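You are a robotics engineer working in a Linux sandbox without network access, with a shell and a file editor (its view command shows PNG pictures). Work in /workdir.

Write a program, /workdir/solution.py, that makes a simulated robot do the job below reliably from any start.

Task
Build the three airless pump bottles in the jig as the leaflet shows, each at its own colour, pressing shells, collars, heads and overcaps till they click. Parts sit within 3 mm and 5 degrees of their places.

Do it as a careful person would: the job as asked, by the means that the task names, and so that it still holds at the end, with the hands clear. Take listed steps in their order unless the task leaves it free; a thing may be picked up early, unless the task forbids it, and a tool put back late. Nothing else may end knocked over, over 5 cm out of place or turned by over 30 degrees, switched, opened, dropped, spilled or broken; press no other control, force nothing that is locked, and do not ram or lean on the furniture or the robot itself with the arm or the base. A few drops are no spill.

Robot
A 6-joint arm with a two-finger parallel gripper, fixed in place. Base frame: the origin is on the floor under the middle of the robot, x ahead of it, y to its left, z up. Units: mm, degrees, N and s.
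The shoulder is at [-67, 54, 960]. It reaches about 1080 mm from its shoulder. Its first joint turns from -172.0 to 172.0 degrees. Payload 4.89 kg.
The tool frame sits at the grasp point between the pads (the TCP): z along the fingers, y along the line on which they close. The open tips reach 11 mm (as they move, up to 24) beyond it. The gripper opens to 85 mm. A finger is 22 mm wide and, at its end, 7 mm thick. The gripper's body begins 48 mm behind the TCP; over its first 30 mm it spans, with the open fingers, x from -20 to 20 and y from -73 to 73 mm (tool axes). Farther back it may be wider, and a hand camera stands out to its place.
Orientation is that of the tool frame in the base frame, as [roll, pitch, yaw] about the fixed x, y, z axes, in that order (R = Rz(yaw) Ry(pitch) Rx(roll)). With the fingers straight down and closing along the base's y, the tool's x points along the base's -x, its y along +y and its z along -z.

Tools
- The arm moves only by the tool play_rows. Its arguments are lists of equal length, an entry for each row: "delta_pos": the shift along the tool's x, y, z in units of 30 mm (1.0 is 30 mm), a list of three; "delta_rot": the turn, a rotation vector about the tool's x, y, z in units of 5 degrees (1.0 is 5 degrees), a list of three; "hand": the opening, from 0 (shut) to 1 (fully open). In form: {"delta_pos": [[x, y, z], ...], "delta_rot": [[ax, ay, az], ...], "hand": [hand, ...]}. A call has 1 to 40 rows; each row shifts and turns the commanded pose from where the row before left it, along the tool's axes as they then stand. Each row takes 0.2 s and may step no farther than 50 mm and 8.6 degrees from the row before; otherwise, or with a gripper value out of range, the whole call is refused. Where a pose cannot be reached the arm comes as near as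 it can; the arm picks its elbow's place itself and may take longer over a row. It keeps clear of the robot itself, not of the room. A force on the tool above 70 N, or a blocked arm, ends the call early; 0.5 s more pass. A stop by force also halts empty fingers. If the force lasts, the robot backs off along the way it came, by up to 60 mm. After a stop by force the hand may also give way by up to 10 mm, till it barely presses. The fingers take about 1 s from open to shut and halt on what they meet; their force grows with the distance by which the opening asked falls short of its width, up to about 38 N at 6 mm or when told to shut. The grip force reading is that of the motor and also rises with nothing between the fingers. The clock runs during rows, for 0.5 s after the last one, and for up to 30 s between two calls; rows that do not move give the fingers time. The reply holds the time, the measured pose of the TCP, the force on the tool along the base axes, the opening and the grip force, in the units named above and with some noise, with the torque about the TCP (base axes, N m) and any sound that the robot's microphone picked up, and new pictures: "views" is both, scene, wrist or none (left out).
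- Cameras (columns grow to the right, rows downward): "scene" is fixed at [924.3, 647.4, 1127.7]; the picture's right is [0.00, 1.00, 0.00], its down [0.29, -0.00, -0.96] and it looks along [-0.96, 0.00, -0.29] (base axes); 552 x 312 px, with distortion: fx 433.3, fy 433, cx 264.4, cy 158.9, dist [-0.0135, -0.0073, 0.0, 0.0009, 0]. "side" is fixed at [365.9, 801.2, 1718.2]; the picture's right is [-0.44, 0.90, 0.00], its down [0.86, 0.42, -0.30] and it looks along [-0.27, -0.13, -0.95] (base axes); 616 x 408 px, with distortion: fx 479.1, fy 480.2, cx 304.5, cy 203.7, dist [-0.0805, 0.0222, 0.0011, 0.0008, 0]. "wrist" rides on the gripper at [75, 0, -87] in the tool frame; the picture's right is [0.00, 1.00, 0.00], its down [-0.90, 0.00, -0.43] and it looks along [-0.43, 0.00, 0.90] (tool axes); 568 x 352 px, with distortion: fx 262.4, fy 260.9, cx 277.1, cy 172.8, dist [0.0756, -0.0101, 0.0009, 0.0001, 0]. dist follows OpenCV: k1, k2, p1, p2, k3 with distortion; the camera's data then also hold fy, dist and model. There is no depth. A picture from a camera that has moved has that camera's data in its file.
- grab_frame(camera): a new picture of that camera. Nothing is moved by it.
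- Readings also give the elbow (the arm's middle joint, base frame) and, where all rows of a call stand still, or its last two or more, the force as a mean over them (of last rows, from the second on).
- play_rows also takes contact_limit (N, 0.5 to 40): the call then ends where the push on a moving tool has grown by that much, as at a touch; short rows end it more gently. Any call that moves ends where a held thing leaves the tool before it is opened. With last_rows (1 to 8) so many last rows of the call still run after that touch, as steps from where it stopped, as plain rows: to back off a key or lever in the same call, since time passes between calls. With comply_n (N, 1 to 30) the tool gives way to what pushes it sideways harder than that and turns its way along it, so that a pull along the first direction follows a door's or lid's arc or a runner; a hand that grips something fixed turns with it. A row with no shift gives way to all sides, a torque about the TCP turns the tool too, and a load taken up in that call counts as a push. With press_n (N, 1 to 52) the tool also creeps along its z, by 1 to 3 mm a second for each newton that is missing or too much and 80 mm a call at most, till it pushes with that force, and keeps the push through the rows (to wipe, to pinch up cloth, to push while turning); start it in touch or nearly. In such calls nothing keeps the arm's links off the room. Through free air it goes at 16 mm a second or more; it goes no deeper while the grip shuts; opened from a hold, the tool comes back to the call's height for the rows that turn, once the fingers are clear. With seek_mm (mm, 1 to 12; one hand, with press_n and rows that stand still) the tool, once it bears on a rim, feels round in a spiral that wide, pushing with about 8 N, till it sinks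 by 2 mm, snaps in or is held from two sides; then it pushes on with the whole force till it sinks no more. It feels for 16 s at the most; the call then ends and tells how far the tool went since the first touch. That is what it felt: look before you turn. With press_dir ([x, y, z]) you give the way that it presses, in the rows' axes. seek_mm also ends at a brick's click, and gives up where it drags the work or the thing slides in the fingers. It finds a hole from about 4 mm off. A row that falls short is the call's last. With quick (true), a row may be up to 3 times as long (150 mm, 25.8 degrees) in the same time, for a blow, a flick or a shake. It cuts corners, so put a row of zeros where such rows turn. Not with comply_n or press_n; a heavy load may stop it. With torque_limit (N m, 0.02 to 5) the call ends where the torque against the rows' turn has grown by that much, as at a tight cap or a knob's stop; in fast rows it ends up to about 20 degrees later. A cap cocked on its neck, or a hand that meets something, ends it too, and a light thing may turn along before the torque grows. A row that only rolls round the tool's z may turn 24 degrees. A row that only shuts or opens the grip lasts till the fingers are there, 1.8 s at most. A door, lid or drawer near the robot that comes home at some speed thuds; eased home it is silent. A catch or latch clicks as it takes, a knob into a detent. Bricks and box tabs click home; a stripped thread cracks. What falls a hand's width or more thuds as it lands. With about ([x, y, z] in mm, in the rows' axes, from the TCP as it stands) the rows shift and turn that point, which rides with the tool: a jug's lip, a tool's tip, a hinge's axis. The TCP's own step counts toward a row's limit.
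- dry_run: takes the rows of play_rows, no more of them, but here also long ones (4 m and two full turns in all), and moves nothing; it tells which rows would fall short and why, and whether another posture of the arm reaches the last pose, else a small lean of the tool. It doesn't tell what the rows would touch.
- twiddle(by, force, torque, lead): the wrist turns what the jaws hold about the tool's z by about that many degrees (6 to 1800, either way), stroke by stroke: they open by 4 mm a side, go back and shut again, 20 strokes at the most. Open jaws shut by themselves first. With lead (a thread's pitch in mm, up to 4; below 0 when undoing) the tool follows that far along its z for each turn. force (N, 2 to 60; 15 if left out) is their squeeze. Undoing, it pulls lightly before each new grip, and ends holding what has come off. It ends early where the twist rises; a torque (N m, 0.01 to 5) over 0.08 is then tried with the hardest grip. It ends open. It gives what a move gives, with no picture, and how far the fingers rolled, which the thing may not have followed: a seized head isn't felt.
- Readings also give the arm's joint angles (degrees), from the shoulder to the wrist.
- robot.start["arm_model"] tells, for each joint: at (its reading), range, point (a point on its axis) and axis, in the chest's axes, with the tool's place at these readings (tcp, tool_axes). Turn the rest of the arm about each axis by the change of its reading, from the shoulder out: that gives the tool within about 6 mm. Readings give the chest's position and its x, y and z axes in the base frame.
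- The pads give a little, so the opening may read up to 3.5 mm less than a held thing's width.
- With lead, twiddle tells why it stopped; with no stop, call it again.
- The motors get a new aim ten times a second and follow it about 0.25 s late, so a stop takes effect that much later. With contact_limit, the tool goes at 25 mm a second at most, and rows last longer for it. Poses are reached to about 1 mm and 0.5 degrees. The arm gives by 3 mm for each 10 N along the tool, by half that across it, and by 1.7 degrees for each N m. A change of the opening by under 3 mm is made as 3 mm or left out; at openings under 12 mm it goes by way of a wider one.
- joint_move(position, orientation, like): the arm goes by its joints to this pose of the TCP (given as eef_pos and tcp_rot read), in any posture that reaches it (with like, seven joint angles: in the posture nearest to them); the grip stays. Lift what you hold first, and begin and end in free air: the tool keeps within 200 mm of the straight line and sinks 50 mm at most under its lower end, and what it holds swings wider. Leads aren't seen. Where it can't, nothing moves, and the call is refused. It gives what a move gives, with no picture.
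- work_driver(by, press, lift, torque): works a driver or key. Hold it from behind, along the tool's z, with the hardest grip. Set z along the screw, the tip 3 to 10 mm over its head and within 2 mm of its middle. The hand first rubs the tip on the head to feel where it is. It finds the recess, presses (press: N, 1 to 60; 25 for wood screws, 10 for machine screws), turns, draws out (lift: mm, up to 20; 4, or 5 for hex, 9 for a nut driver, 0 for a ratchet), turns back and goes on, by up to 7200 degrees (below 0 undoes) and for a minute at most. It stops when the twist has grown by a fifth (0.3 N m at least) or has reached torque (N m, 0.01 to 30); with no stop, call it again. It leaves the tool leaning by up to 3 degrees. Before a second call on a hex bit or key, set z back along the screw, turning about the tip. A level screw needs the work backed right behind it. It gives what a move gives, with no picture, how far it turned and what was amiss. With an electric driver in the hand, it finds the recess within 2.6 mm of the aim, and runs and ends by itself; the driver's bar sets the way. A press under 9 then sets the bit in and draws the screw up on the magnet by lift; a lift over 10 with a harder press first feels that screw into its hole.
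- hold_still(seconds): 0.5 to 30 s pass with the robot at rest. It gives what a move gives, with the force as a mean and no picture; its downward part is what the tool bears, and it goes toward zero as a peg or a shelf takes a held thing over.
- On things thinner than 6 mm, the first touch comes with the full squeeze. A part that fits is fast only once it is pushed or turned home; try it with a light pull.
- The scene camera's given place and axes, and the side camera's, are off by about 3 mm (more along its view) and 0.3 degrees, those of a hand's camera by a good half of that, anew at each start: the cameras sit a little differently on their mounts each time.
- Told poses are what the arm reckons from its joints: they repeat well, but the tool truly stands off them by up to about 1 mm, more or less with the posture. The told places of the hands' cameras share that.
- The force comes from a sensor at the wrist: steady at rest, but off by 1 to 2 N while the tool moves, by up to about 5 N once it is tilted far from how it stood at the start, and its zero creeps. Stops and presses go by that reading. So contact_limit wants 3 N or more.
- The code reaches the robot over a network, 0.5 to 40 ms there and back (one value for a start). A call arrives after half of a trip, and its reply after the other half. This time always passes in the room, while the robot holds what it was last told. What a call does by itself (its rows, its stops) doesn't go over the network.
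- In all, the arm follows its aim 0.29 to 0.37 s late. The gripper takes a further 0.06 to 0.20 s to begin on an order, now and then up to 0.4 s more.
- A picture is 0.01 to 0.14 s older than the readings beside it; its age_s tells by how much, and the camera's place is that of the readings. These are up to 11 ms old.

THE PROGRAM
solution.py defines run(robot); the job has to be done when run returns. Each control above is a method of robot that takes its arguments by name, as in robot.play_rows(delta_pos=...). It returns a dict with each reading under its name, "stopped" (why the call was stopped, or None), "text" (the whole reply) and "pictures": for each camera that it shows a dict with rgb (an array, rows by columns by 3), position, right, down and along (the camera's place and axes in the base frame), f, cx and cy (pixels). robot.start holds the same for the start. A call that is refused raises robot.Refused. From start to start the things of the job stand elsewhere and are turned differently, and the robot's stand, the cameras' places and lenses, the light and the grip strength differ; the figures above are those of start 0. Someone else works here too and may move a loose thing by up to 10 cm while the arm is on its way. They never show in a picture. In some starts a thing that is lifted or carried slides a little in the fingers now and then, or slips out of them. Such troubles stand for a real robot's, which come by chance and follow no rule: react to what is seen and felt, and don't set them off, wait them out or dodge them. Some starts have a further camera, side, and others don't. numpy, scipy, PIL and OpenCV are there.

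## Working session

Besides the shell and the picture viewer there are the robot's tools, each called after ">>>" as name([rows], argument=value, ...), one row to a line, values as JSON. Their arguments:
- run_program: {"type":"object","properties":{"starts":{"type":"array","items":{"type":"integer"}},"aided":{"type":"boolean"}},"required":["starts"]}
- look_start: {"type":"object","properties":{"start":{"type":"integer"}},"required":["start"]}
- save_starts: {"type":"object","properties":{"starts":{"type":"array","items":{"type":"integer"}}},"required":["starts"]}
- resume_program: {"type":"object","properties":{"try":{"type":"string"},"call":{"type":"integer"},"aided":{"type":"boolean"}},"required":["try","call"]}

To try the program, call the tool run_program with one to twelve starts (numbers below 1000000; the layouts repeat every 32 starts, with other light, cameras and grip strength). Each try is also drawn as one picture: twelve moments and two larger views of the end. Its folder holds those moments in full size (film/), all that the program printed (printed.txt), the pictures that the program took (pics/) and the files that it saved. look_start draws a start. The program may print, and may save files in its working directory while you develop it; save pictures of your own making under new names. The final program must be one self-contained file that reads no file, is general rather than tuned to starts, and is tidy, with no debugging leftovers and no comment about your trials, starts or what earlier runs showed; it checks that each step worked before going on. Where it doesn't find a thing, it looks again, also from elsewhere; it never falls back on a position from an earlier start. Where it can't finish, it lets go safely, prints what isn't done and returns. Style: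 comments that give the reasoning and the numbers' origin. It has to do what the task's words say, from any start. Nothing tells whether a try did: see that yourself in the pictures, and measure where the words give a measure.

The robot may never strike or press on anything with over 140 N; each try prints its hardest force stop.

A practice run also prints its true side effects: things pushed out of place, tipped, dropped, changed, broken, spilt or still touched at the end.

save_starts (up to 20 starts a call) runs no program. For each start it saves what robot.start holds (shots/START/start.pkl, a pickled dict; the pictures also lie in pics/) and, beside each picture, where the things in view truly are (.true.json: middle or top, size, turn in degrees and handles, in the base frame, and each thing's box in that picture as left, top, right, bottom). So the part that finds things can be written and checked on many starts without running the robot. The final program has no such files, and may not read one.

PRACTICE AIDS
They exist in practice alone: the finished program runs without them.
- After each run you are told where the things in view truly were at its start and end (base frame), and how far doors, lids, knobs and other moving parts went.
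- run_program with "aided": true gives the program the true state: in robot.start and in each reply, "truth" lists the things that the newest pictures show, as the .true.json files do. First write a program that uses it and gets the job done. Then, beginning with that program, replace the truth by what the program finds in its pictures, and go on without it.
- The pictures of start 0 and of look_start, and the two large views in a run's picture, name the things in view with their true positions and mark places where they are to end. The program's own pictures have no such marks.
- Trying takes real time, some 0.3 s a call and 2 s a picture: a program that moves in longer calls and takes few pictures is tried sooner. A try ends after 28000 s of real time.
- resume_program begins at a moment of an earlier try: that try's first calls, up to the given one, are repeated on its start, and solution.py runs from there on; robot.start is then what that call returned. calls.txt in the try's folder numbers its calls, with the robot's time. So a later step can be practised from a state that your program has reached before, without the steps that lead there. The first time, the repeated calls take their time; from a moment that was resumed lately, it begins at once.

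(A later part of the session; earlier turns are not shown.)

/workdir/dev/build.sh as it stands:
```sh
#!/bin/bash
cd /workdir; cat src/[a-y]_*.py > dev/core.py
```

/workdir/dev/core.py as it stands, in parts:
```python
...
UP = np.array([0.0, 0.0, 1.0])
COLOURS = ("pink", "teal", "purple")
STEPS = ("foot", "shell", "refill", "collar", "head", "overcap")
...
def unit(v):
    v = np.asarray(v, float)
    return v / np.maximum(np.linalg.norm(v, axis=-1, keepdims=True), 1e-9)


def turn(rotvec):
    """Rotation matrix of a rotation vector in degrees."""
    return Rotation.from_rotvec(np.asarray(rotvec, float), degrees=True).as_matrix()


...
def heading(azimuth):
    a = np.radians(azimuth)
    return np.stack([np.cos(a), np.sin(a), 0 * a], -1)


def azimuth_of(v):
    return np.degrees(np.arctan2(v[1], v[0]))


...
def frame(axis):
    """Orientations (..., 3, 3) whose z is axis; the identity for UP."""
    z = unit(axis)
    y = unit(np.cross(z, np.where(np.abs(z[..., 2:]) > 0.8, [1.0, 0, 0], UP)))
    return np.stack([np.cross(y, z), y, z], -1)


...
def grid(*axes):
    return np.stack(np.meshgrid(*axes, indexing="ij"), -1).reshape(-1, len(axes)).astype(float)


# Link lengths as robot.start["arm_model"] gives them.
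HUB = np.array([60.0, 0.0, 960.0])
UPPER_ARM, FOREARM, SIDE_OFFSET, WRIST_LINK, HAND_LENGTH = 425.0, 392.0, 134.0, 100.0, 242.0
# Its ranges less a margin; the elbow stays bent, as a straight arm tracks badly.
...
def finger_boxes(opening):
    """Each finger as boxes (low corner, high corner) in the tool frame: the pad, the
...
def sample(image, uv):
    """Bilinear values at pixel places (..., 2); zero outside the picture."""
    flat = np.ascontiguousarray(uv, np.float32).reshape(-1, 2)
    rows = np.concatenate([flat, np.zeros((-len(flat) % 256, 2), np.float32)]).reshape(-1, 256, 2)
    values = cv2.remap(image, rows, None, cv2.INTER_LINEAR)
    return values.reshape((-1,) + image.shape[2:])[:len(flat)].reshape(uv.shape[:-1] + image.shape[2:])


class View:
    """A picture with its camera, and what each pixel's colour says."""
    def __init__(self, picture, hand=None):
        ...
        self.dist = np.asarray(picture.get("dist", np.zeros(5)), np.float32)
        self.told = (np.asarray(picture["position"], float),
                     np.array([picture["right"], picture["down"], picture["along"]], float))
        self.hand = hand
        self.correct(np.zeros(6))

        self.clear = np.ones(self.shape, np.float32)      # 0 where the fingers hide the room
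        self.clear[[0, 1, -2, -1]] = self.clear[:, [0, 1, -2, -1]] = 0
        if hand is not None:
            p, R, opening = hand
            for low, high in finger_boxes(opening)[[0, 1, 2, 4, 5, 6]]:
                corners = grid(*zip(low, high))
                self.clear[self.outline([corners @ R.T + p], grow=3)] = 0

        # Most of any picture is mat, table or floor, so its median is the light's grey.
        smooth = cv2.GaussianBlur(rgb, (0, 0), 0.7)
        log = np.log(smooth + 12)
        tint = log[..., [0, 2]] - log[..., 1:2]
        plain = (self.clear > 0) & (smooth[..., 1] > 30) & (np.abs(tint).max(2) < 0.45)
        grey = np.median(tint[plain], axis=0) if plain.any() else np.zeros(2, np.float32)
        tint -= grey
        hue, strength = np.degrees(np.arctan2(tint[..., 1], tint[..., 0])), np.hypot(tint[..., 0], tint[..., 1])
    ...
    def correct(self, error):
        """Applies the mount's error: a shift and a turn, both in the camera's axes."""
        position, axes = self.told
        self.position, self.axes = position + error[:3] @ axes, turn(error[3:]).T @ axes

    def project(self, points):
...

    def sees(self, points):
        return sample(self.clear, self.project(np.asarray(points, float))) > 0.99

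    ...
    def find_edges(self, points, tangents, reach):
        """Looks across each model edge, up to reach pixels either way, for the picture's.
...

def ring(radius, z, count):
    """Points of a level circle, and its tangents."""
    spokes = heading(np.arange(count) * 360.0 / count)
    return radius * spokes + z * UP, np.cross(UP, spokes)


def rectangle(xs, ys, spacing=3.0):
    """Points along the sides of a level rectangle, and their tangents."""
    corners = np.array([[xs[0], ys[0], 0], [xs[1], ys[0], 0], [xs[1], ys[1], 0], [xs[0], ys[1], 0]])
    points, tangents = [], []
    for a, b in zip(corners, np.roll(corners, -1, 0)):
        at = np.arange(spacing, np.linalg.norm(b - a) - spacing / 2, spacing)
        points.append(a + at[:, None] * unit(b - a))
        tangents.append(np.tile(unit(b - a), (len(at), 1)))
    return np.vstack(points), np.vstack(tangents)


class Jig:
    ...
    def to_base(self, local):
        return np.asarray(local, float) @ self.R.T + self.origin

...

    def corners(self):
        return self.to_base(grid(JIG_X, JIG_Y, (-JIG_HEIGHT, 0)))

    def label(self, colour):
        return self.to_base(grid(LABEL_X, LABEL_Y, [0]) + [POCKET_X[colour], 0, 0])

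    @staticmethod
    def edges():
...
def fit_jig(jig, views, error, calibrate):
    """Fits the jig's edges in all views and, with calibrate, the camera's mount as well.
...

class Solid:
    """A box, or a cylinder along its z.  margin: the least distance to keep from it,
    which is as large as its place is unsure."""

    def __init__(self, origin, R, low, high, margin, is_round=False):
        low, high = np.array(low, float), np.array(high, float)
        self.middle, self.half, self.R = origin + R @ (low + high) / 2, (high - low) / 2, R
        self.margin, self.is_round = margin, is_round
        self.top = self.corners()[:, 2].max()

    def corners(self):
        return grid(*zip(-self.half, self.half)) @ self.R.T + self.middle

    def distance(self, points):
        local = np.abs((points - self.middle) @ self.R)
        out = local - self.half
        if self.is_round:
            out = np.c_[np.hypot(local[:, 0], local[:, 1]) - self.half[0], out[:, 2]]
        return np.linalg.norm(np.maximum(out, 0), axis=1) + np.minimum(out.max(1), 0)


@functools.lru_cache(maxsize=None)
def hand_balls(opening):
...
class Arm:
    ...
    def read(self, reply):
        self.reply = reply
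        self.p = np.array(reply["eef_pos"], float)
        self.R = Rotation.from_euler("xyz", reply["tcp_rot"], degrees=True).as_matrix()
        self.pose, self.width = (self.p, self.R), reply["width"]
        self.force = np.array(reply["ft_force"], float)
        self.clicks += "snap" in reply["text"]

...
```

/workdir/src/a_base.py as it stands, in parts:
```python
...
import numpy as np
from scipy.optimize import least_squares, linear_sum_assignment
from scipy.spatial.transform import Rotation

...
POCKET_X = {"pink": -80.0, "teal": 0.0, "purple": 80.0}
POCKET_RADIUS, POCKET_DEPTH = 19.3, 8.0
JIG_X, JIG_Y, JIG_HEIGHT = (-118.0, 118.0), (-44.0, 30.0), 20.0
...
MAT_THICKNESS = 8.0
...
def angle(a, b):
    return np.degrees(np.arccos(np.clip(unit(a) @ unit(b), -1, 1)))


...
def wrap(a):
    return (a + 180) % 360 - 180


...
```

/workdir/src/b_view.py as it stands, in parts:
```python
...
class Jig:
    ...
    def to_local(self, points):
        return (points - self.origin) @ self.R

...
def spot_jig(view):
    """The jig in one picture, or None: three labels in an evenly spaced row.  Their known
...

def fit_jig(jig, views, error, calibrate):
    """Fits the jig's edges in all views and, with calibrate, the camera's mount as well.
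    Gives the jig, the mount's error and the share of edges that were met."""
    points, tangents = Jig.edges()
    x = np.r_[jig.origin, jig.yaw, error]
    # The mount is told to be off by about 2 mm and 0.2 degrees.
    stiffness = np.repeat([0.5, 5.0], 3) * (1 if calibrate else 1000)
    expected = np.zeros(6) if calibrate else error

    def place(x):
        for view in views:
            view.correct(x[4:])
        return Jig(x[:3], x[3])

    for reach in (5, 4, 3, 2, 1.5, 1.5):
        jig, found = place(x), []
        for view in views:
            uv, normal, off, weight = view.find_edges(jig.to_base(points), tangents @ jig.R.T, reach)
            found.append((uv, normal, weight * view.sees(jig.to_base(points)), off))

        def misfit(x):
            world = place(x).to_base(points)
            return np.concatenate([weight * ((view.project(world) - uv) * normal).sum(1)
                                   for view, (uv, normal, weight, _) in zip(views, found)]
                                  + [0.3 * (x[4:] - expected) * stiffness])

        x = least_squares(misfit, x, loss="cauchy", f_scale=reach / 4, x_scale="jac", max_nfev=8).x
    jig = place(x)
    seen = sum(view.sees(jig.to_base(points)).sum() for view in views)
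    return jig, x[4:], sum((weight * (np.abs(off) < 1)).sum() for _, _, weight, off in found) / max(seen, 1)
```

```bash
cd /workdir; python3 - <<'E'
s=open('src/d_arm.py').read()
a=s.index("class Solid:"); b=s.index("@functools.lru_cache")
solid=s[a:b]
s=s[:a]+s[b:]
open('src/d_arm.py','w').write(s)
solid=solid.rstrip('\n')+'''

    def hides(self, points, eye):
        """Whether it stands between the points and the eye; its own surface does not."""
        start, way, half = (points - self.middle) @ self.R, (eye - points) @ self.R + 1e-9, self.half - 0.3
        ends = np.stack([(-half - start) / way, (half - start) / way])
        enter, leave = np.maximum(ends.min(0).max(1), 0), np.minimum(ends.max(0).min(1), 1)
        if self.is_round:
            a, b = (way[:, :2] ** 2).sum(1), (way[:, :2] * start[:, :2]).sum(1)
            root = np.sqrt(np.maximum(b * b - a * ((start[:, :2] ** 2).sum(1) - half[0] ** 2), 0))
            enter, leave = np.maximum(enter, (-b - root) / a), np.minimum(leave, (-b + root) / a)
        return enter < leave
'''
solid=solid.replace('''    def corners(self):
        return grid(*zip(-self.half, self.half)) @ self.R.T + self.middle
''','''    def corners(self):
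        if self.is_round:
            local = np.vstack([ring(self.half[0], z, 24)[0] for z in (-self.half[2], self.half[2])])
        else:
            local = grid(*zip(-self.half, self.half))
        return local @ self.R.T + self.middle
''').replace("(high - low) / 2, R","np.abs(high - low) / 2, R")
base=open('src/a_base.py').read()
v=open('src/b_view.py').read()
a=v.index("def ring("); b=v.index("def rectangle(")
ringsrc=v[a:b]; v=v[:a]+v[b:]
base=base.replace("# Link lengths as",ringsrc+solid+"\n\n# Link lengths as")
open('src/a_base.py','w').write(base); open('src/b_view.py','w').write(v)
E
cat > src/c_parts.py <<'E'

# --------------------------------------------------------------------------
# The parts
# --------------------------------------------------------------------------

SHELL_LENGTH = {"pink": 52.0, "teal": 64.0, "purple": 84.0}
NOZZLE_HEIGHT, NOZZLE_TIP = 10.0, 15.0


class Shape:
    """A part's form, measured in close pictures.
    drums: its cylinders (radius, bottom, top, in the bottle's colour or else white);
    rims: the circles (radius, height) that show as edges;
    seat: the height of its base over the pocket's floor in the finished bottle."""

    def __init__(self, kind, colour):
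        n = SHELL_LENGTH[colour]
        self.drums, self.rims, self.seat = {
            "foot": ([(18, 0, 16, 1), (14, 16, 22, 1)],
                     [(17.6, 0.4), (17.7, 15.7), (14, 16), (13.6, 21.6)], 0),
            "shell": ([(18, 0, n - 8, 1), (16, n - 8, n, 1)],
                      [(18, 0), (14, 0), (18, n - 8), (16, n - 8), (16, n), (14, n)], 16),
            "refill": ([(13.5, 0, n - 21, 0), (13.5, n - 21, n - 12, 1), (13.5, n - 12, n - 6, 0), (7, n - 6, n + 4, 0)],
                       [(13.5, 0), (13.5, n - 21), (13.5, n - 12), (13.2, n - 6.3), (7, n + 4), (4.3, n + 4)], 22),
            "collar": ([(18, 0, 22, 1), (15.7, 22, 28, 1), (3, 28, 38, 0)],
                       [(18, 0), (17.7, 21.7), (15.7, 22), (15.4, 27.7), (3, 28), (3, 38)], n + 8),
            "head": ([(12, 0, 16, 1)], [(12, 0), (11.5, 15.5)], n + 40),
            "overcap": ([(18, 0, 31, 1)], [(18, 0), (17.5, 30.5)], n + 30),
        }[kind]
        self.radius, self.length = self.drums[0][0], self.drums[-1][2]
        self.barrel = max(top for radius, _, top, _ in self.drums if radius == self.radius)
        self.painted_middle = np.mean([(low + top) / 2 for _, low, top, paint in self.drums if paint][:1])


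SHAPES = {(kind, colour): Shape(kind, colour) for kind in STEPS for colour in COLOURS}


class Part:
    """A part in a pose: the middle of its base, and its axis towards its top."""

    def __init__(self, kind, colour, base, axis):
        self.kind, self.colour, self.key, self.shape = kind, colour, (kind, colour), SHAPES[kind, colour]
        self.base, self.axis = np.array(base, float), unit(axis)
        self.match = 0.0

    def __str__(self):
        return "%s %s" % (self.colour, self.kind)

    def at(self, height):
        return self.base + height * self.axis

    @property
    def middle(self):
        return self.at(self.shape.barrel / 2)

    @property
    def lowest(self):
        rim = np.sqrt(max(1 - self.axis[2] ** 2, 0))
        return min(self.at(z)[2] - radius * rim for radius, *ends, _ in self.shape.drums for z in ends)

    def moved(self, shift, spin=(0, 0, 0)):
        """The same part shifted, and turned about its middle."""
        R = turn(spin)
        return Part(*self.key, self.middle + shift + R @ (self.base - self.middle), R @ self.axis)

    def solids(self, margin=3.0):
        R = frame(self.axis)
        return [Solid(self.base, R, (-r, -r, low), (r, r, top), margin, True) for r, low, top, _ in self.shape.drums]

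    def outline(self, view, grow):
        return view.outline([solid.corners() for solid in self.solids()], grow)

    def edges(self, view, others):
        """Points and tangents of its rims and flanks that the view shows."""
        R = frame(self.axis)
        eye = (view.position - self.base) @ R
        spacing = np.linalg.norm(eye) / view.f[0] * 2.5
        lines = [ring(radius, z, int(2 * np.pi * radius / spacing) + 1) for radius, z in self.shape.rims]
        for radius, low, top, _ in self.shape.drums:
            if np.hypot(*eye[:2]) > radius:
                spread = np.degrees(np.arccos(radius / np.hypot(*eye[:2])))
                heights = np.arange(low + 1, top - 0.9, spacing / np.hypot(*unit(eye)[:2]))
                for side in (-spread, spread):
                    flank = radius * heading(azimuth_of(eye) + side) + heights[:, None] * UP
                    lines.append((flank, np.tile(UP, (len(heights), 1))))
        points, tangents = np.vstack([l[0] for l in lines]) @ R.T + self.base, np.vstack([l[1] for l in lines]) @ R.T
        shown = view.frames(points)
        for solid in self.solids() + view.fingers + others:
            shown &= ~solid.hides(points, view.position)
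        return points[shown], tangents[shown]


def fit_edges(part, views, others, shift_sd, spin_sd, reaches=(4, 3, 2, 1.5, 1.5)):
    """Fits the part's edges to the views.  shift_sd and spin_sd (3 x 3) have as columns the
    ways in which its pose may be off, and by how much.  Sets match, the share of edges met."""
    start, x = part, np.zeros(6)
    ways = np.block([[shift_sd, np.zeros((3, 3))], [np.zeros((3, 3)), spin_sd]])
    others = [s for s in others if np.linalg.norm(s.middle - part.middle) < 120 + np.linalg.norm(s.half)]
    for reach in reaches:
        rows, offs, weights = [], [], []
        for view in views:
            points, tangents = part.edges(view, others)
            if len(points) >= 8:
                _, normal, off, weight = view.find_edges(points, tangents, reach)
                uv = view.project(points)
                by_shift = np.stack([((view.project(points + 0.1 * e) - uv) * normal).sum(1) / 0.1 for e in np.eye(3)], 1)
                rows.append(np.c_[by_shift, np.radians(np.cross(points - part.middle, by_shift))] @ ways)
                offs.append(off)
                weights.append(weight)
        if not rows:
            return start.moved(np.zeros(3))
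        rows, off, weight, step = np.vstack(rows), np.concatenate(offs), np.concatenate(weights), np.zeros(6)
        for _ in range(4):
            # Cauchy weights; neighbouring points err alike, so each counts as good to 1.5 px.
            trust = weight / (1 + ((off - rows @ step) / (0.3 * reach)) ** 2) / 1.5 ** 2
            step = np.linalg.solve(rows.T @ (rows * trust[:, None]) + np.eye(6), rows.T @ (trust * off) - x)
        x += step
        part = start.moved(*np.split(ways @ x, 2))
    part.match = np.mean(weight * np.exp(-((off - rows @ step) / 0.8) ** 2))
    return part


class Glimpse:
    """The rays, of all views, that pass near a spot, and how much of one colour each shows."""

    def __init__(self, views, evidence, spot, radius):
        eyes, rays, values = [], [], []
        for view, (colour, known) in zip(views, evidence):
            distance = np.linalg.norm(spot - view.position)
            if distance < 600:
                across = grid(*[np.arange(-radius, radius + 1, 2.5)] * 2)
                points = spot + across[np.hypot(*across.T) < radius] @ frame(spot - view.position)[:, :2].T
                uv = view.project(points)
                use = sample(known, uv) > 0.5
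                eyes.append(np.tile(view.position, (use.sum(), 1)))
                rays.append(unit(points[use] - view.position))
                values.append(sample(colour, uv)[use])
        self.spot = spot
        self.eyes, self.rays = np.float32(np.vstack(eyes) - spot), np.float32(np.vstack(rays))
        self.values = np.concatenate(values)

    def render(self, part, blur):
        """How much of each ray the part's coloured drums would cover.  Seen along a ray, a
        drum is an ellipse drawn along a line; nearer drums are laid over farther ones."""
        axis, cos = np.float32(part.axis), self.rays @ np.float32(part.axis)
        sin = np.sqrt(np.maximum(1 - cos * cos, 1e-6))
        to_eye = self.eyes - np.float32(part.base - self.spot)
        beside = to_eye - self.rays * (to_eye * self.rays).sum(1, keepdims=True)
        along = beside @ axis / sin
        across2 = np.maximum((beside * beside).sum(1) - along * along, 0)
        squash2 = np.maximum(cos * cos, 0.01)
        from_top, from_base, open_ = 0.0, 0.0, 1.0
        for radius, low, top, paint in part.shape.drums:
            beyond2 = np.maximum(np.abs(along - (low + top) / 2 * sin) - (top - low) / 2 * sin, 0) ** 2 / squash2
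            size = np.sqrt(across2 + beyond2) + 1e-3
            cover = np.clip(0.5 - (size - radius) * size / np.sqrt(across2 + beyond2 / squash2 + 1e-6) / blur, 0, 1)
            from_top = from_top * (1 - cover) + paint * cover
            from_base, open_ = from_base + paint * cover * open_, open_ * (1 - cover)
        return np.where(cos < 0, from_top, from_base)

    def fit(self, part, ways, blurs):
        """Moves the part in these ways (rows of shift and spin) till it covers the colour best.
        Gives it with the share of the colour that it then accounts for."""
        for blur in blurs:
            drawn = self.render(part, blur)
            slopes = np.stack([self.render(part.moved(way[:3], way[3:]), blur) - drawn for way in ways], 1)
            step = np.linalg.solve(slopes.T @ slopes + 0.05 * np.eye(len(ways)), slopes.T @ (self.values - drawn))
            part = part.moved(*np.split(np.clip(step, -12, 12) @ ways, 2))
        drawn = self.render(part, 2.5)
        return part, (drawn * (2 * self.values - drawn)).sum() / max((drawn * drawn).sum(), 20), \
            (drawn * (2 * self.values - drawn)).sum()


def postures(kind, colour, spot, floor):
    """The ways in which a part can rest on a floor with its colour over the spot, each
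    with the ways in which it can be moved there."""
    shape, slide = SHAPES[kind, colour], np.eye(6)[:2]
    axes = [UP] + ([] if kind in ("refill", "collar") else [-UP]) + list(heading(np.arange(0, 360, 45.0)))
    for axis in axes:
        part = Part(kind, colour, spot - shape.painted_middle * axis, axis)
        yield part.moved(UP * (floor - part.lowest)), slide if axis[2] else np.eye(6)[[0, 1, 5]] * [[1], [1], [3]]
E
python3 - <<'E'
s=open('/workdir/src/b_view.py').read()
s=s.replace('''        if hand is not None:
            p, R, opening = hand
            for low, high in finger_boxes(opening)[[0, 1, 2, 4, 5, 6]]:
                corners = grid(*zip(low, high))
                self.clear[self.outline([corners @ R.T + p], grow=3)] = 0
''','''        self.fingers = []
        if hand is not None:
            p, R, opening = hand
            self.fingers = [Solid(p, R, low, high, 0) for low, high in finger_boxes(opening)[[0, 1, 2, 4, 5, 6]]]
            self.clear[self.outline([finger.corners() for finger in self.fingers], grow=3)] = 0
''')
s=s.replace('''    def sees(self, points):''','''    def frames(self, points):
        uv = self.project(points)
        return ((uv > 4) & (uv < np.array(self.shape[::-1]) - 5)).all(1)

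    def sees(self, points):''')
open('/workdir/src/b_view.py','w').write(s)
E
bash dev/build.sh
cat > dev/data.py <<'E'
import pickle,glob,numpy as np,os,sys
from core import *
np.set_printoptions(precision=1,suppress=True,linewidth=200)
NAMES={'bottle foot':'foot','outer shell':'shell','pump collar':'collar','pump head':'head','overcap':'overcap'}
def key_of(n):
    if 'refill' in n: return ('refill',{'short':'pink','medium':'teal','long':'purple'}[n.split()[0]])
    c,r=n.split(' ',1); return (NAMES[r],c) if r in NAMES else None
def view_of(o):
    R=Rotation.from_euler('xyz',o['tcp_rot'],degrees=True).as_matrix()
    return View(o['pictures']['wrist'],(np.array(o['eef_pos']),R,o['width']))
def load(d):
    log=pickle.load(open(d+'/log.pkl','rb')); T={}
    for _,o in log:
        for t in o.get('truth',[]):
            k=key_of(t['name'])
            T[k or t['name']]=t
    views=[view_of(o) for _,o in log[1:]]
    c=d+'/jig.pkl'
    if os.path.exists(c): o,y,err=pickle.load(open(c,'rb')); jig=Jig(o,y)
    else:
        jig=next(j for j in map(spot_jig,views) if j)
        for k in (1,2,5): jig,err,_=fit_jig(jig,views[:k+1],np.zeros(6),False)
        jig,err,_=fit_jig(jig,views,err,True); pickle.dump((jig.origin,jig.yaw,err),open(c,'wb'))
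    for v in views: v.correct(err)
    return log,views,jig,err,T
DIRS=sorted(glob.glob('/workdir/runs/013_*'))
E
cat > dev/t_vote.py <<'E'
from data import *
ims=[]
for d in DIRS:
    log,views,jig,err,T=load(d); print(d[-7:],len(T),[k for k in T if isinstance(k,str)],jig.yaw,err)
    G=grid(np.arange(420,-330,-2.),np.arange(-700,520,2.))[:,::-1]; P=jig.to_base(np.c_[G,np.full(len(G),-16.)]).astype(np.float32)
    acc=0;n=0
    for v in views:
        uv=v.project(P); w=sample(v.clear,uv)
        acc=acc+w[:,None]*np.c_[sample(v.colour['purple'],uv),sample(v.colour['teal'],uv),sample(v.colour['pink'],uv)]; n=n+w
    im=(acc/np.maximum(n,2)[:,None]*255).reshape(375,610,3); im[n.reshape(375,610)<2.5]+=40
    ims.append(np.clip(im,0,255).astype(np.uint8))
ims+= [ims[0]*0]*2
cv2.imwrite('/workdir/v/a.png',np.vstack([np.hstack(ims[k:k+3]) for k in range(0,9,3)]))
E
cd dev; time python3 t_vote.py
```

```text
start33 16 [] -134.9899755109514 [ 0.   1.3  0.6  0.1 -0.   0. ]
start34 16 [] 45.02518148262066 [ 0.2  0.9 -0.9 -0.3 -0.  -0.1]
start36 16 [] 44.911945980933176 [-0.6  1.  -0.5 -0.1  0.1 -0.1]
start41 16 [] 0.0016638091125586213 [ 1.5 -0.9  0.8  0.  -0.1  0.1]
start43 16 [] -89.96938329680603 [-0.9 -0.7  3.  -0.1  0.1  0.1]
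start48 16 [] -89.98644118727002 [-0.5  1.1  1.8  0.  -0.1 -0. ]
start52 16 [] 44.94194504019736 [ 1.  -0.3  2.1  0.1  0.1 -0.2]
start57 16 [] -0.10384366743428244 [ 0.6  1.1 -5.3 -0.2  0.2  0.2]
start59 16 [] 45.02463887460229 [ 1.7  6.7 -2.6  0.5 -0.3  0. ]
start61 16 [] -0.0755404545924712 [ 0.4  1.8 -2.4 -0.2 -0.1  0.1]
real	0m11.634s
user	0m18.773s
sys	0m0.224s
```

View /workdir/v/a.png

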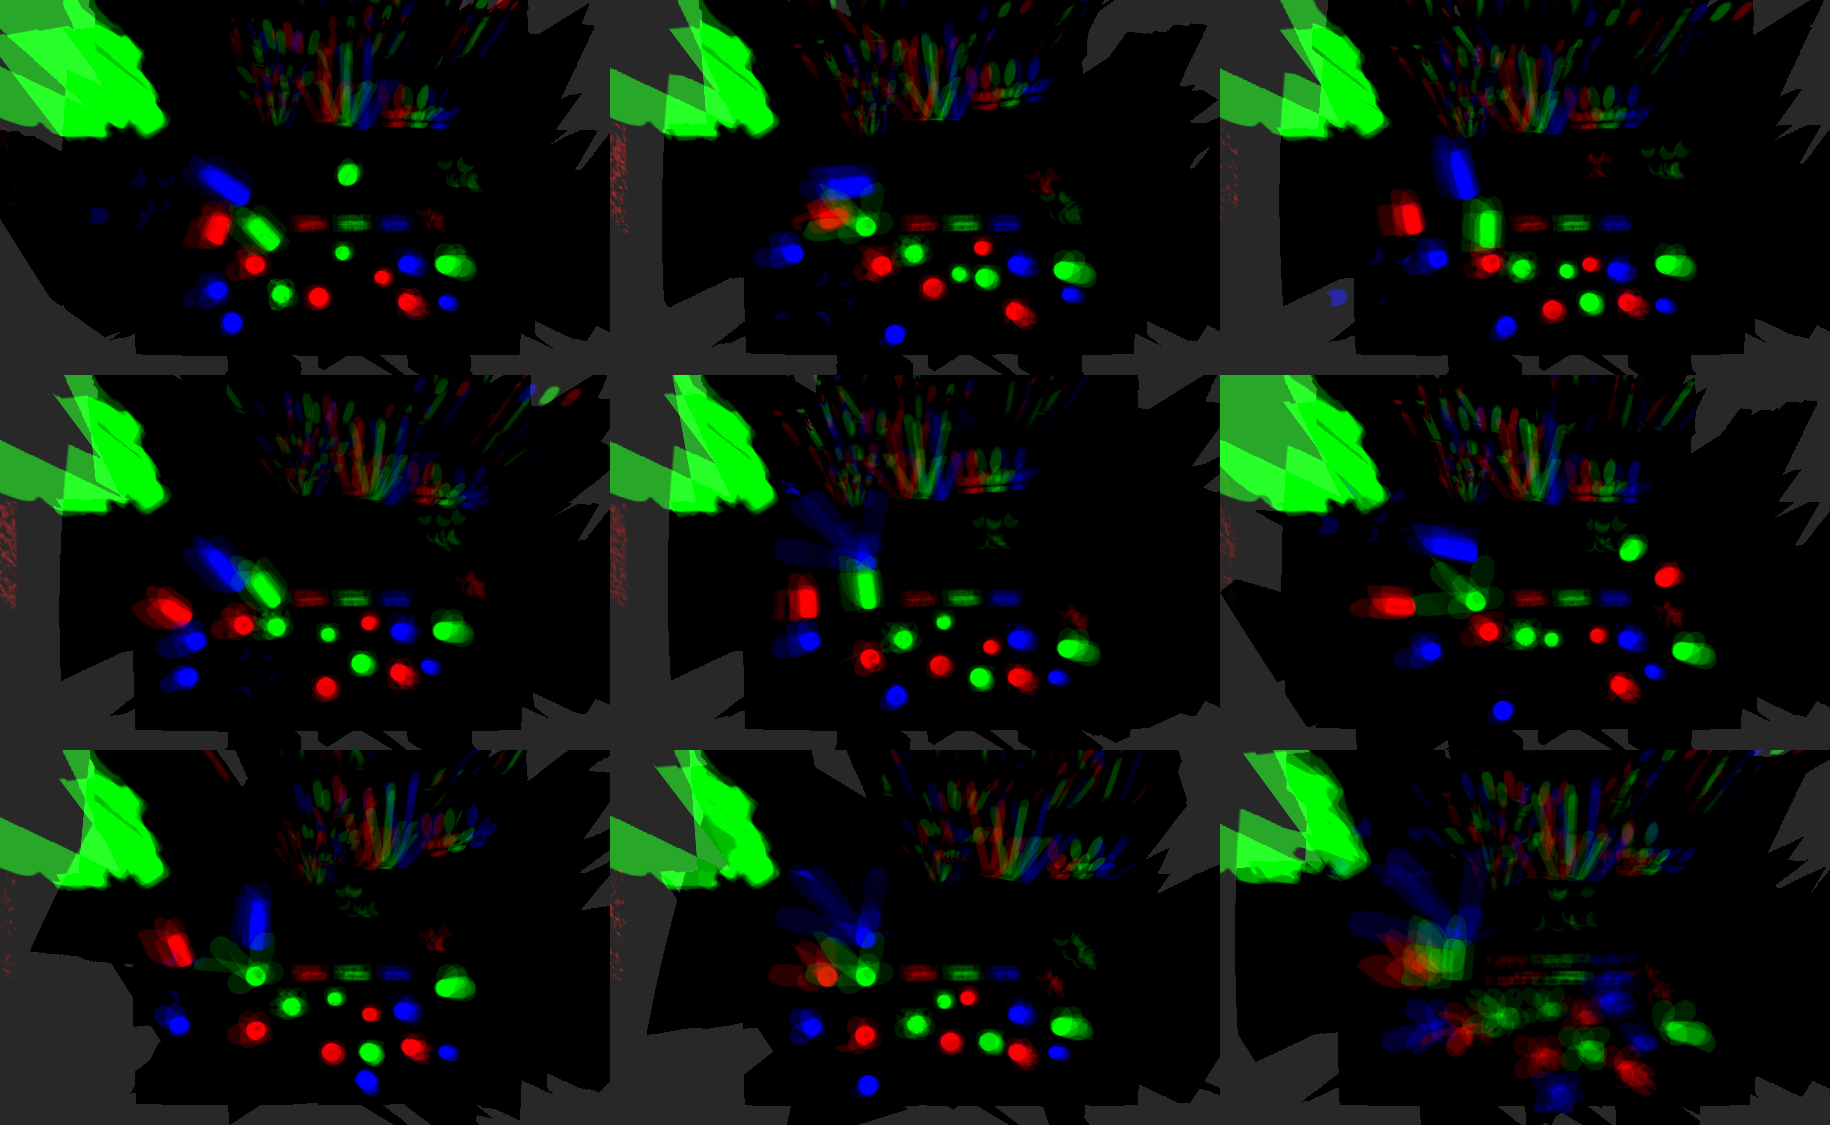

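```bash
cd /workdir; cat >> src/b_view.py <<'E'


def locate_jig(views):
    """The jig from all views that show it, or None.  Each tells its direction well and its
    distance poorly, so their lines of sight are crossed."""
    spots = [(view, jig) for view in views for jig in [spot_jig(view)] if jig]
    if not spots:
        return None
    rays = unit([jig.origin - view.position for view, jig in spots])
    trust = np.eye(3) - 0.99 * rays[:, :, None] * rays[:, None]
    origin = np.linalg.solve(trust.sum(0), sum(t @ jig.origin for t, (_, jig) in zip(trust, spots)))
    return Jig(origin, azimuth_of(sum(jig.R[:, 0] for _, jig in spots)))
E
python3 - <<'E'
s=open('/workdir/src/b_view.py').read()
s=s.replace('''def fit_jig(jig, views, error, calibrate):
    """Fits the jig's edges in all views and, with calibrate, the camera's mount as well.
    Gives the jig, the mount's error and the share of edges that were met."""
    points, tangents = Jig.edges()
    x = np.r_[jig.origin, jig.yaw, error]
    # The mount is told to be off by about 2 mm and 0.2 degrees.
    stiffness = np.repeat([0.5, 5.0], 3) * (1 if calibrate else 1000)
    expected = np.zeros(6) if calibrate else error
''','''def fit_jig(jig, views, touched=None):
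    """Fits the jig's edges in all views, and the camera's mount with them; touched is the
    height of its top, once felt.  Gives the jig, the mount's error and the share of edges met."""
    points, tangents = Jig.edges()
    x = np.r_[jig.origin, jig.yaw, np.zeros(6)]
    # The mount is told to be off by about 2 mm and 0.2 degrees.
    mount_sd = np.repeat([2.0, 0.2], 3)
''').replace("+ [0.3 * (x[4:] - expected) * stiffness])","+ [x[4:] / mount_sd * 0.5, [0 if touched is None else 8 * (x[2] - touched)]])")
s=s.replace('''x = least_squares(misfit, x, loss="cauchy", f_scale=reach / 4, x_scale="jac", max_nfev=8).x''','''x = least_squares(misfit, x, x_scale="jac", max_nfev=6).x''')
s=s.replace("found.append((uv, normal, weight * view.sees(jig.to_base(points)), off))","weight *= view.sees(jig.to_base(points))\n            found.append((uv, normal, weight / np.hypot(1, 3 * off / reach), weight * (np.abs(off) < 1)))")
s=s.replace("sum((weight * (np.abs(off) < 1)).sum() for _, _, weight, off in found)","sum(met.sum() for *_, met in found)").replace("for reach in (5, 4, 3, 2, 1.5, 1.5):","for reach in (5, 4, 3, 2, 2, 1.5, 1.5):")
s=s.replace("from scipy","from scipy")
open('/workdir/src/b_view.py','w').write(s)
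s=open('/workdir/src/a_base.py').read()
s=s.replace("from scipy.optimize import least_squares, linear_sum_assignment\n","from scipy import ndimage\nfrom scipy.optimize import least_squares, linear_sum_assignment, minimize\nfrom scipy.spatial import cKDTree\n")
open('/workdir/src/a_base.py','w').write(s)
E
cat > src/c_room.py <<'E'

# --------------------------------------------------------------------------
# The table and what stands on it
# --------------------------------------------------------------------------

LEAFLET_WIDTH, LEAFLET_HEIGHT, LEAFLET_LEAN = 420.0, 300.0, 29.0       # an A3 card on a prop


def seen_at(views, images, points):
    """For each view: its image's values at the points, and whether it sees them."""
    uv = [view.project(np.float32(points)) for view in views]
    return (np.array([sample(image, at) for image, at in zip(images, uv)]),
            np.array([sample(view.clear, at) for view, at in zip(views, uv)]) > 0.99)


def find_mat(jig, views):
    """The dark mat lies square with the jig and ends where the bright table begins."""
    xs, ys = np.arange(-600, 601, 4.0), np.arange(-400, 301, 4.0)
    light, seen = seen_at(views, [view.light for view in views], jig.to_base(grid(xs, ys, [-JIG_HEIGHT])))
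    darkest = np.where(seen, light, 255).min(0) * seen.any(0)
    level = np.where(seen.any(0), (light * seen).sum(0) / np.maximum(seen.sum(0), 1), darkest).reshape(len(xs), len(ys))
    ends = []
    for places, rows in ((xs, level[:, (ys > -180) & (ys < 20)]), (ys, level[np.abs(xs) < 240].T)):
        profile = np.percentile(rows, 30, axis=1)
        bright = profile > 1.45 * np.median(profile[np.abs(places + 70) < 100])
        ends.append((np.max(places[bright & (places < 0)], initial=places[0]),
                     np.min(places[bright & (places > 0)], initial=places[-1])))
    (x0, x1), (y0, y1) = ends
    return Solid(jig.origin, jig.R, (x0, y0, -JIG_HEIGHT - 30), (x1, y1, -JIG_HEIGHT), 1.0)


def find_leaflet(jig, views):
    """The leaning plane behind the jig on which all views agree about the pink and purple
    drawings.  Its solid takes in the prop behind it."""
    images = [cv2.GaussianBlur(np.dstack([view.colour["pink"], view.colour["purple"]]), (0, 0), 1.0) for view in views]
    sheet = grid(np.arange(-330, 331, 6.0), [0], np.arange(15, 250, 6.0))

    def plane(x):
        return jig.to_base([0, x[0], -JIG_HEIGHT - MAT_THICKNESS]), jig.R @ turn([0, 0, x[1]]) @ turn([-x[2], 0, 0])

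    def agreement(x):
        origin, R = plane(x)
        colour, seen = seen_at(views, images, sheet @ R.T + origin)
        colour, count = colour * seen[..., None], seen.sum(0)
        return (colour.sum(0) ** 2 - (colour ** 2).sum(0)).sum(1) / np.maximum(count * (count - 1), 6)

    def discord(x):
        return -(agreement(x) ** 2).sum()

    x = min(grid(np.arange(70, 260, 14), np.arange(-20, 21, 8), [LEAFLET_LEAN]), key=discord)
    x = minimize(discord, x, method="Nelder-Mead",
                 options={"initial_simplex": x + np.vstack([np.zeros(3), np.diag([7, 4, 3])]), "maxfev": 70}).x
    drawn = sheet[agreement(x) > 0.4, 0]
    if len(drawn) < 40:
        return None
    # The drawings end within 40 mm of the card's sides; what was not seen of it may lie on either side.
    left, right = np.percentile(drawn, [0.5, 99.5]) + [-40, 40]
    return Solid(*plane(x), (min(left, right - LEAFLET_WIDTH), 0, -60),
                 (max(right, left + LEAFLET_WIDTH), 140, LEAFLET_HEIGHT + 10), 10.0)


class Heap:
    """Something shapeless, like a cloth, as the points of a 12 mm grid that it fills."""
    margin = 12.0

    def __init__(self, points):
        self.points, self.tree, self.top = points, cKDTree(points), points[:, 2].max()
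        self.middle, self.half = (points.max(0) + points.min(0)) / 2, np.ptp(points, axis=0) / 2

    def corners(self):
        return self.points

    def distance(self, points):
        return self.tree.query(points)[0]

    def hides(self, points, eye):
        return np.zeros(len(points), bool)


def find_heaps(jig, views):
    """Whatever has a bottle's colour from all sides and is far bigger than any part."""
    axes = np.arange(-750, 751, 12.0), np.arange(-300, 451, 12.0), np.arange(-22, 180, 12.0)
    points, heaps = jig.to_base(grid(*axes)), []
    values, seen = seen_at(views, [np.dstack([view.colour[name] for name in COLOURS]) for view in views], points)
    for colour in np.moveaxis(values, 2, 0):
        filled = (seen.sum(0) >= 2) & ((colour * seen).sum(0) > 0.8 * seen.sum(0))
        labels, _ = ndimage.label(filled.reshape([len(axis) for axis in axes]))
        # The largest part fills 50 of the grid's cells.
        for label in np.flatnonzero(np.bincount(labels.ravel()) > 300)[1:]:
            heaps.append(Heap(points[labels.ravel() == label]))
    return heaps


class Room:
    """All that is known of the table: the fixed things, the loose parts and the built ones."""

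    def __init__(self, jig):
        self.jig, self.loose, self.built = jig, {}, {}
        self.table_z = jig.mat_z - MAT_THICKNESS
        # Until it has been seen, the arm keeps off all that could stand there.
        self.mat = Solid(jig.origin, jig.R, (-900, -400, -100), (900, 600, 80), 5.0)
        self.clutter = [Solid(jig.origin, jig.R @ turn([-20, 0, 0]), (-900, 90, -100), (900, 600, 330), 5.0)]

    def measure(self, views):
        self.mat, self.clutter = find_mat(self.jig, views), [find_leaflet(self.jig, views) or self.clutter[0]]
        self.clutter += find_heaps(self.jig, views)

    def solids(self, without=()):
        jig = self.jig
        fixed = [Solid(jig.origin, jig.R, (-900, -400, -100), (900, 600, self.table_z - jig.origin[2]), 1.0),
                 Solid(jig.origin, jig.R, (JIG_X[0], JIG_Y[0], -JIG_HEIGHT), (JIG_X[1], JIG_Y[1], 0), 1.0), self.mat]
        parts = [part.solids(margin) for group, margin in ((self.loose, 3.0), (self.built, 1.0))
                 for part in group.values() if part.key not in without]
        return fixed + self.clutter + sum(parts, [])

    def floor(self, spot):
        """The height of what a part there would rest on."""
        x, y, _ = self.jig.to_local(spot)
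        if JIG_X[0] < x < JIG_X[1] and JIG_Y[0] < y < JIG_Y[1]:
            in_pocket = min(np.hypot(x - at, y) for at in POCKET_X.values()) < 8
            return self.jig.origin[2] - POCKET_DEPTH * in_pocket
        return self.jig.mat_z if self.mat.distance(np.array([[*spot[:2], self.mat.top - 1]]))[0] < 0 else self.table_z

    def evidence(self, view, colour, parts=()):
        """One colour in a view, and where it tells anything: not where a known thing accounts
        for it, nor where another colour may stand in front."""
        shown = view.colour[colour]
        other = sum(view.colour.values()) - shown > 0.3
        spoken_for = view.outline([self.jig.label(colour)] + [thing.corners() for thing in self.clutter], grow=4)
        for part in itertools.chain(self.built.values(), parts):
            if part.colour == colour:
                spoken_for |= part.outline(view, grow=3)
        known = view.clear * ~other * ~(spoken_for & (shown > 0.05))
        return shown * known, known

    def search(self, views, colour, kinds, accounted=()):
        """Finds these kinds of one colour.  The spot where most views show the colour is taken
        first; every kind is tried there in every posture, and what the best of them covers is
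        struck out.  Then the kinds are dealt out to the spots, one to each."""
        places = self.jig.to_base(grid(np.arange(-560, 561, 8.0), np.arange(-320, 321, 8.0), np.arange(-16, 60, 14.0)))
        open_ = np.all([thing.distance(places) > 8 for thing in self.clutter], axis=0)
        spots, struck = [], list(accounted)
        for _ in range(len(kinds) + 4):
            evidence = [self.evidence(view, colour, struck) for view in views]
            # The root lets a refill's thin band count nearly as much as a whole part.
            near, seen = seen_at(views, [np.sqrt(np.abs(cv2.GaussianBlur(shown, (0, 0), 6))) for shown, _ in evidence], places)
            votes = np.sqrt((near * seen)).sum(0) / np.maximum(seen.sum(0) + 1, 4) * open_
            if votes.max() < 0.25:
                break
            spot = places[votes.argmax()]
            open_ &= np.linalg.norm(places - spot, axis=1) > 22
            tried = self.try_kinds(views, evidence, colour, kinds, spot)
            best = max(tried, key=lambda entry: entry[1])
            if best[1] > 0:
                spots.append(tried)
                struck.append(best[0])
        found = []
        if spots:
            merit = np.array([[gain for _, gain in tried] for tried in spots])
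            for row, column in zip(*linear_sum_assignment(np.sqrt(merit), maximize=True)):
                if merit[row, column] > 0:
                    found.append(spots[row][column][0])
        return found

    def try_kinds(self, views, evidence, colour, kinds, spot):
        """For each kind, its best pose near the spot and the colour that this accounts for."""
        glimpse, tried = Glimpse(views, evidence, spot, 52), []
        for kind in kinds:
            rough = [glimpse.fit(part, ways, (16, 10, 6)) + (ways,) for part, ways in postures(kind, colour, spot, self.floor(spot))]
            fine = []
            for part, _, _, ways in sorted(rough, key=lambda entry: -entry[2])[:3]:
                part = part.moved(UP * (self.floor(part.middle) - part.lowest))
                part = glimpse.fit(part, ways, (5, 3))[0]
                fine.append(glimpse.fit(part, np.diag([1, 1, 0.3, 1, 1, 1.0]), (4, 3, 3, 3)))
            part, share, gain = max(fine, key=lambda entry: entry[2])
            part.share = share
            tried.append((part, gain if share > 0.3 else 0.0))
        return tried
E
bash dev/build.sh; rm runs/013_*/jig.pkl
python3 - <<'E'
s=open('/workdir/dev/data.py').read()
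a=s.index("        jig=next("); b=s.index("    for v in views: v.correct")
s=s[:a]+"        jig=locate_jig(views[:6]); j0=jig; jig,err,sh=fit_jig(jig,views); z=jig.origin[2]; e0=err; jig,err,sh=fit_jig(jig,views,768.); print(j0.origin,z,e0,err,round(sh,3)); pickle.dump((jig.origin,jig.yaw,err),open(c,'wb'))\n"+s[b:]
open('/workdir/dev/data.py','w').write(s)
E
cat > dev/t_room.py <<'E'
from data import *
import time
ims=[]
for d in DIRS:
    log,views,jig,err,T=load(d); t=time.time(); room=Room(jig); room.measure(views)
    L=room.clutter[0]; loc=lambda s:(jig.to_local(s.corners()).min(0),jig.to_local(s.corners()).max(0))
    print(d[-7:],'%.1fs'%(time.time()-t),'mat',loc(room.mat)[0][:2],loc(room.mat)[1][:2],'leaf',jig.to_local(L.middle-L.R@[0,70,125]),L.half[0]*2,'lean %.1f yaw %.1f'%(angle(L.R[:,2],UP),wrap(azimuth_of(L.R[:,0])-jig.yaw)),[(len(h.points),loc(h)[1]) for h in room.clutter[1:]])
    pickle.dump(room,open(d+'/room.pkl','wb'))
    for v,rgb in ((View(log[0][1]['pictures']['scene']),log[0][1]['pictures']['scene']['rgb']),):
        im=rgb[...,::-1].copy()
        c=grid([-L.half[0],L.half[0]],[-70],[-125,175])[[0,1,3,2]]@L.R.T+L.middle
        cv2.polylines(im,[v.project(c).round().astype(np.int32)],1,(0,0,255))
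        c=room.mat.corners()[[1,3,7,5]]; cv2.polylines(im,[v.project(c).round().astype(np.int32)],1,(0,255,255))
        for h in room.clutter[1:]:
            for u in v.project(h.points[::3]).astype(int): cv2.circle(im,tuple(u.tolist()),0,(255,255,0))
        ims.append(cv2.resize(im,(552,312)))
cv2.imwrite('/workdir/v/a.png',np.vstack([np.hstack(ims[k:k+3]) for k in range(0,9,3)]))
E
cd dev; time python3 t_room.py
```

```text
[ 599.8 -465.4  765.6] 768.4660621268312 [ 0.   1.4  0.6  0.1 -0.   0. ] [-0.   1.   0.9  0.1 -0.   0. ] 0.987
start33 0.9s mat [-440. -244.] [440. 100.] leaf [-31.9 -28.8 -28. ] 578.0 lean 75.4 yaw 15.1 [(2363, array([-318.,  444.,  170.]))]
[ 36.7 747.4 763.5] 768.5009035906501 [ 0.2  1.  -0.9 -0.3 -0.  -0.1] [ 0.1  0.7 -0.6 -0.3  0.  -0.1] 0.975
start34 0.7s mat [-440. -244.] [440. 100.] leaf [-228.3   73.4  -28. ] 670.0 lean 44.1 yaw 15.6 [(872, array([-378.,  372.,  134.]))]
[108.6 818.9 764. ] 767.8608301345802 [-0.6  1.  -0.5 -0.1  0.1 -0.1] [-0.6  1.  -0.6 -0.1  0.1 -0.1] 0.983
start36 0.8s mat [-440. -244.] [440. 100.] leaf [-83.4   7.  -28. ] 560.24 lean 72.9 yaw 21.9 [(843, array([-378.,  372.,  134.]))]
[556.  501.8 767. ] 767.6206392357064 [ 1.5 -0.9  0.8  0.  -0.1  0.1] [ 1.6 -0.7  0.6  0.  -0.1  0.1] 0.964
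start41 0.8s mat [-440. -244.] [440. 100.] leaf [-95.6 -90.1 -28. ] 543.11 lean 83.9 yaw 13.9 [(906, array([-378.,  384.,  134.]))]
[ 753.2 -404.7  765.5] 767.7728716953616 [-0.9 -0.7  3.  -0.1  0.1  0.1] [-0.9 -0.5  2.8 -0.1  0.1  0.1] 0.987
start43 0.8s mat [-440. -244.] [440. 100.] leaf [-68.5  35.2 -28. ] 592.8199999999999 lean 43.9 yaw 21.5 [(1268, array([-378.,  444.,  134.]))]
[753.1 295.5 764. ] 767.97813757017 [-0.5  1.1  1.8  0.  -0.1 -0. ] [-0.5  1.2  1.8  0.  -0.1 -0. ] 0.996
start48 0.8s mat [-440. -244.] [440. 100.] leaf [-68.   59.9 -28. ] 482.0 lean 62.3 yaw 9.9 [(2308, array([-294.,  408.,  170.]))]
[144.3 853.9 767.8] 767.7893195755644 [ 1.  -0.3  2.1  0.1  0.1 -0.2] [ 1.  -0.3  1.9  0.1  0.1 -0.2] 0.986
start52 0.8s mat [-440. -244.] [436. 100.] leaf [ 26.8 124.4 -28. ] 556.64 lean 41.6 yaw 18.8 [(1183, array([-354.,  396.,  158.]))]
[556.6 701.5 765.9] 768.8341059424845 [ 0.6  1.  -5.3 -0.2  0.2  0.2] [ 0.5  0.7 -4.7 -0.2  0.3  0.2] 0.97
start57 0.7s mat [-440. -244.] [440. 100.] leaf [-50.9  42.2 -28. ] 568.25 lean 36.6 yaw 24.3 [(877, array([-378.,  420.,  134.]))]
[ 37.3 817.6 764.9] 767.4460519471161 [-0.5 -0.3 -0.6 -0.1 -0.   0.1] [-0.4 -0.1 -1.  -0.1 -0.   0.1] 0.987
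start59 0.8s mat [-444. -244.] [440. 100.] leaf [-40.8  56.  -28. ] 610.4300000000001 lean 29.8 yaw 19.3 [(773, array([-378.,  384.,  134.]))]
[556.6 701.2 764. ] 769.5959540925692 [ 0.4  1.7 -2.3 -0.2 -0.1  0.1] [ 0.3  1.1 -1.2 -0.1 -0.1  0.1] 0.977
start61 0.8s mat [-440. -244.] [440. 100.] leaf [-66.8  28.7 -28. ] 441.9800000000001 lean 68.2 yaw 19.8 [(1628, array([-366.,  444.,  158.]))]
real	0m17.154s
user	0m24.418s
sys	0m0.259s
```

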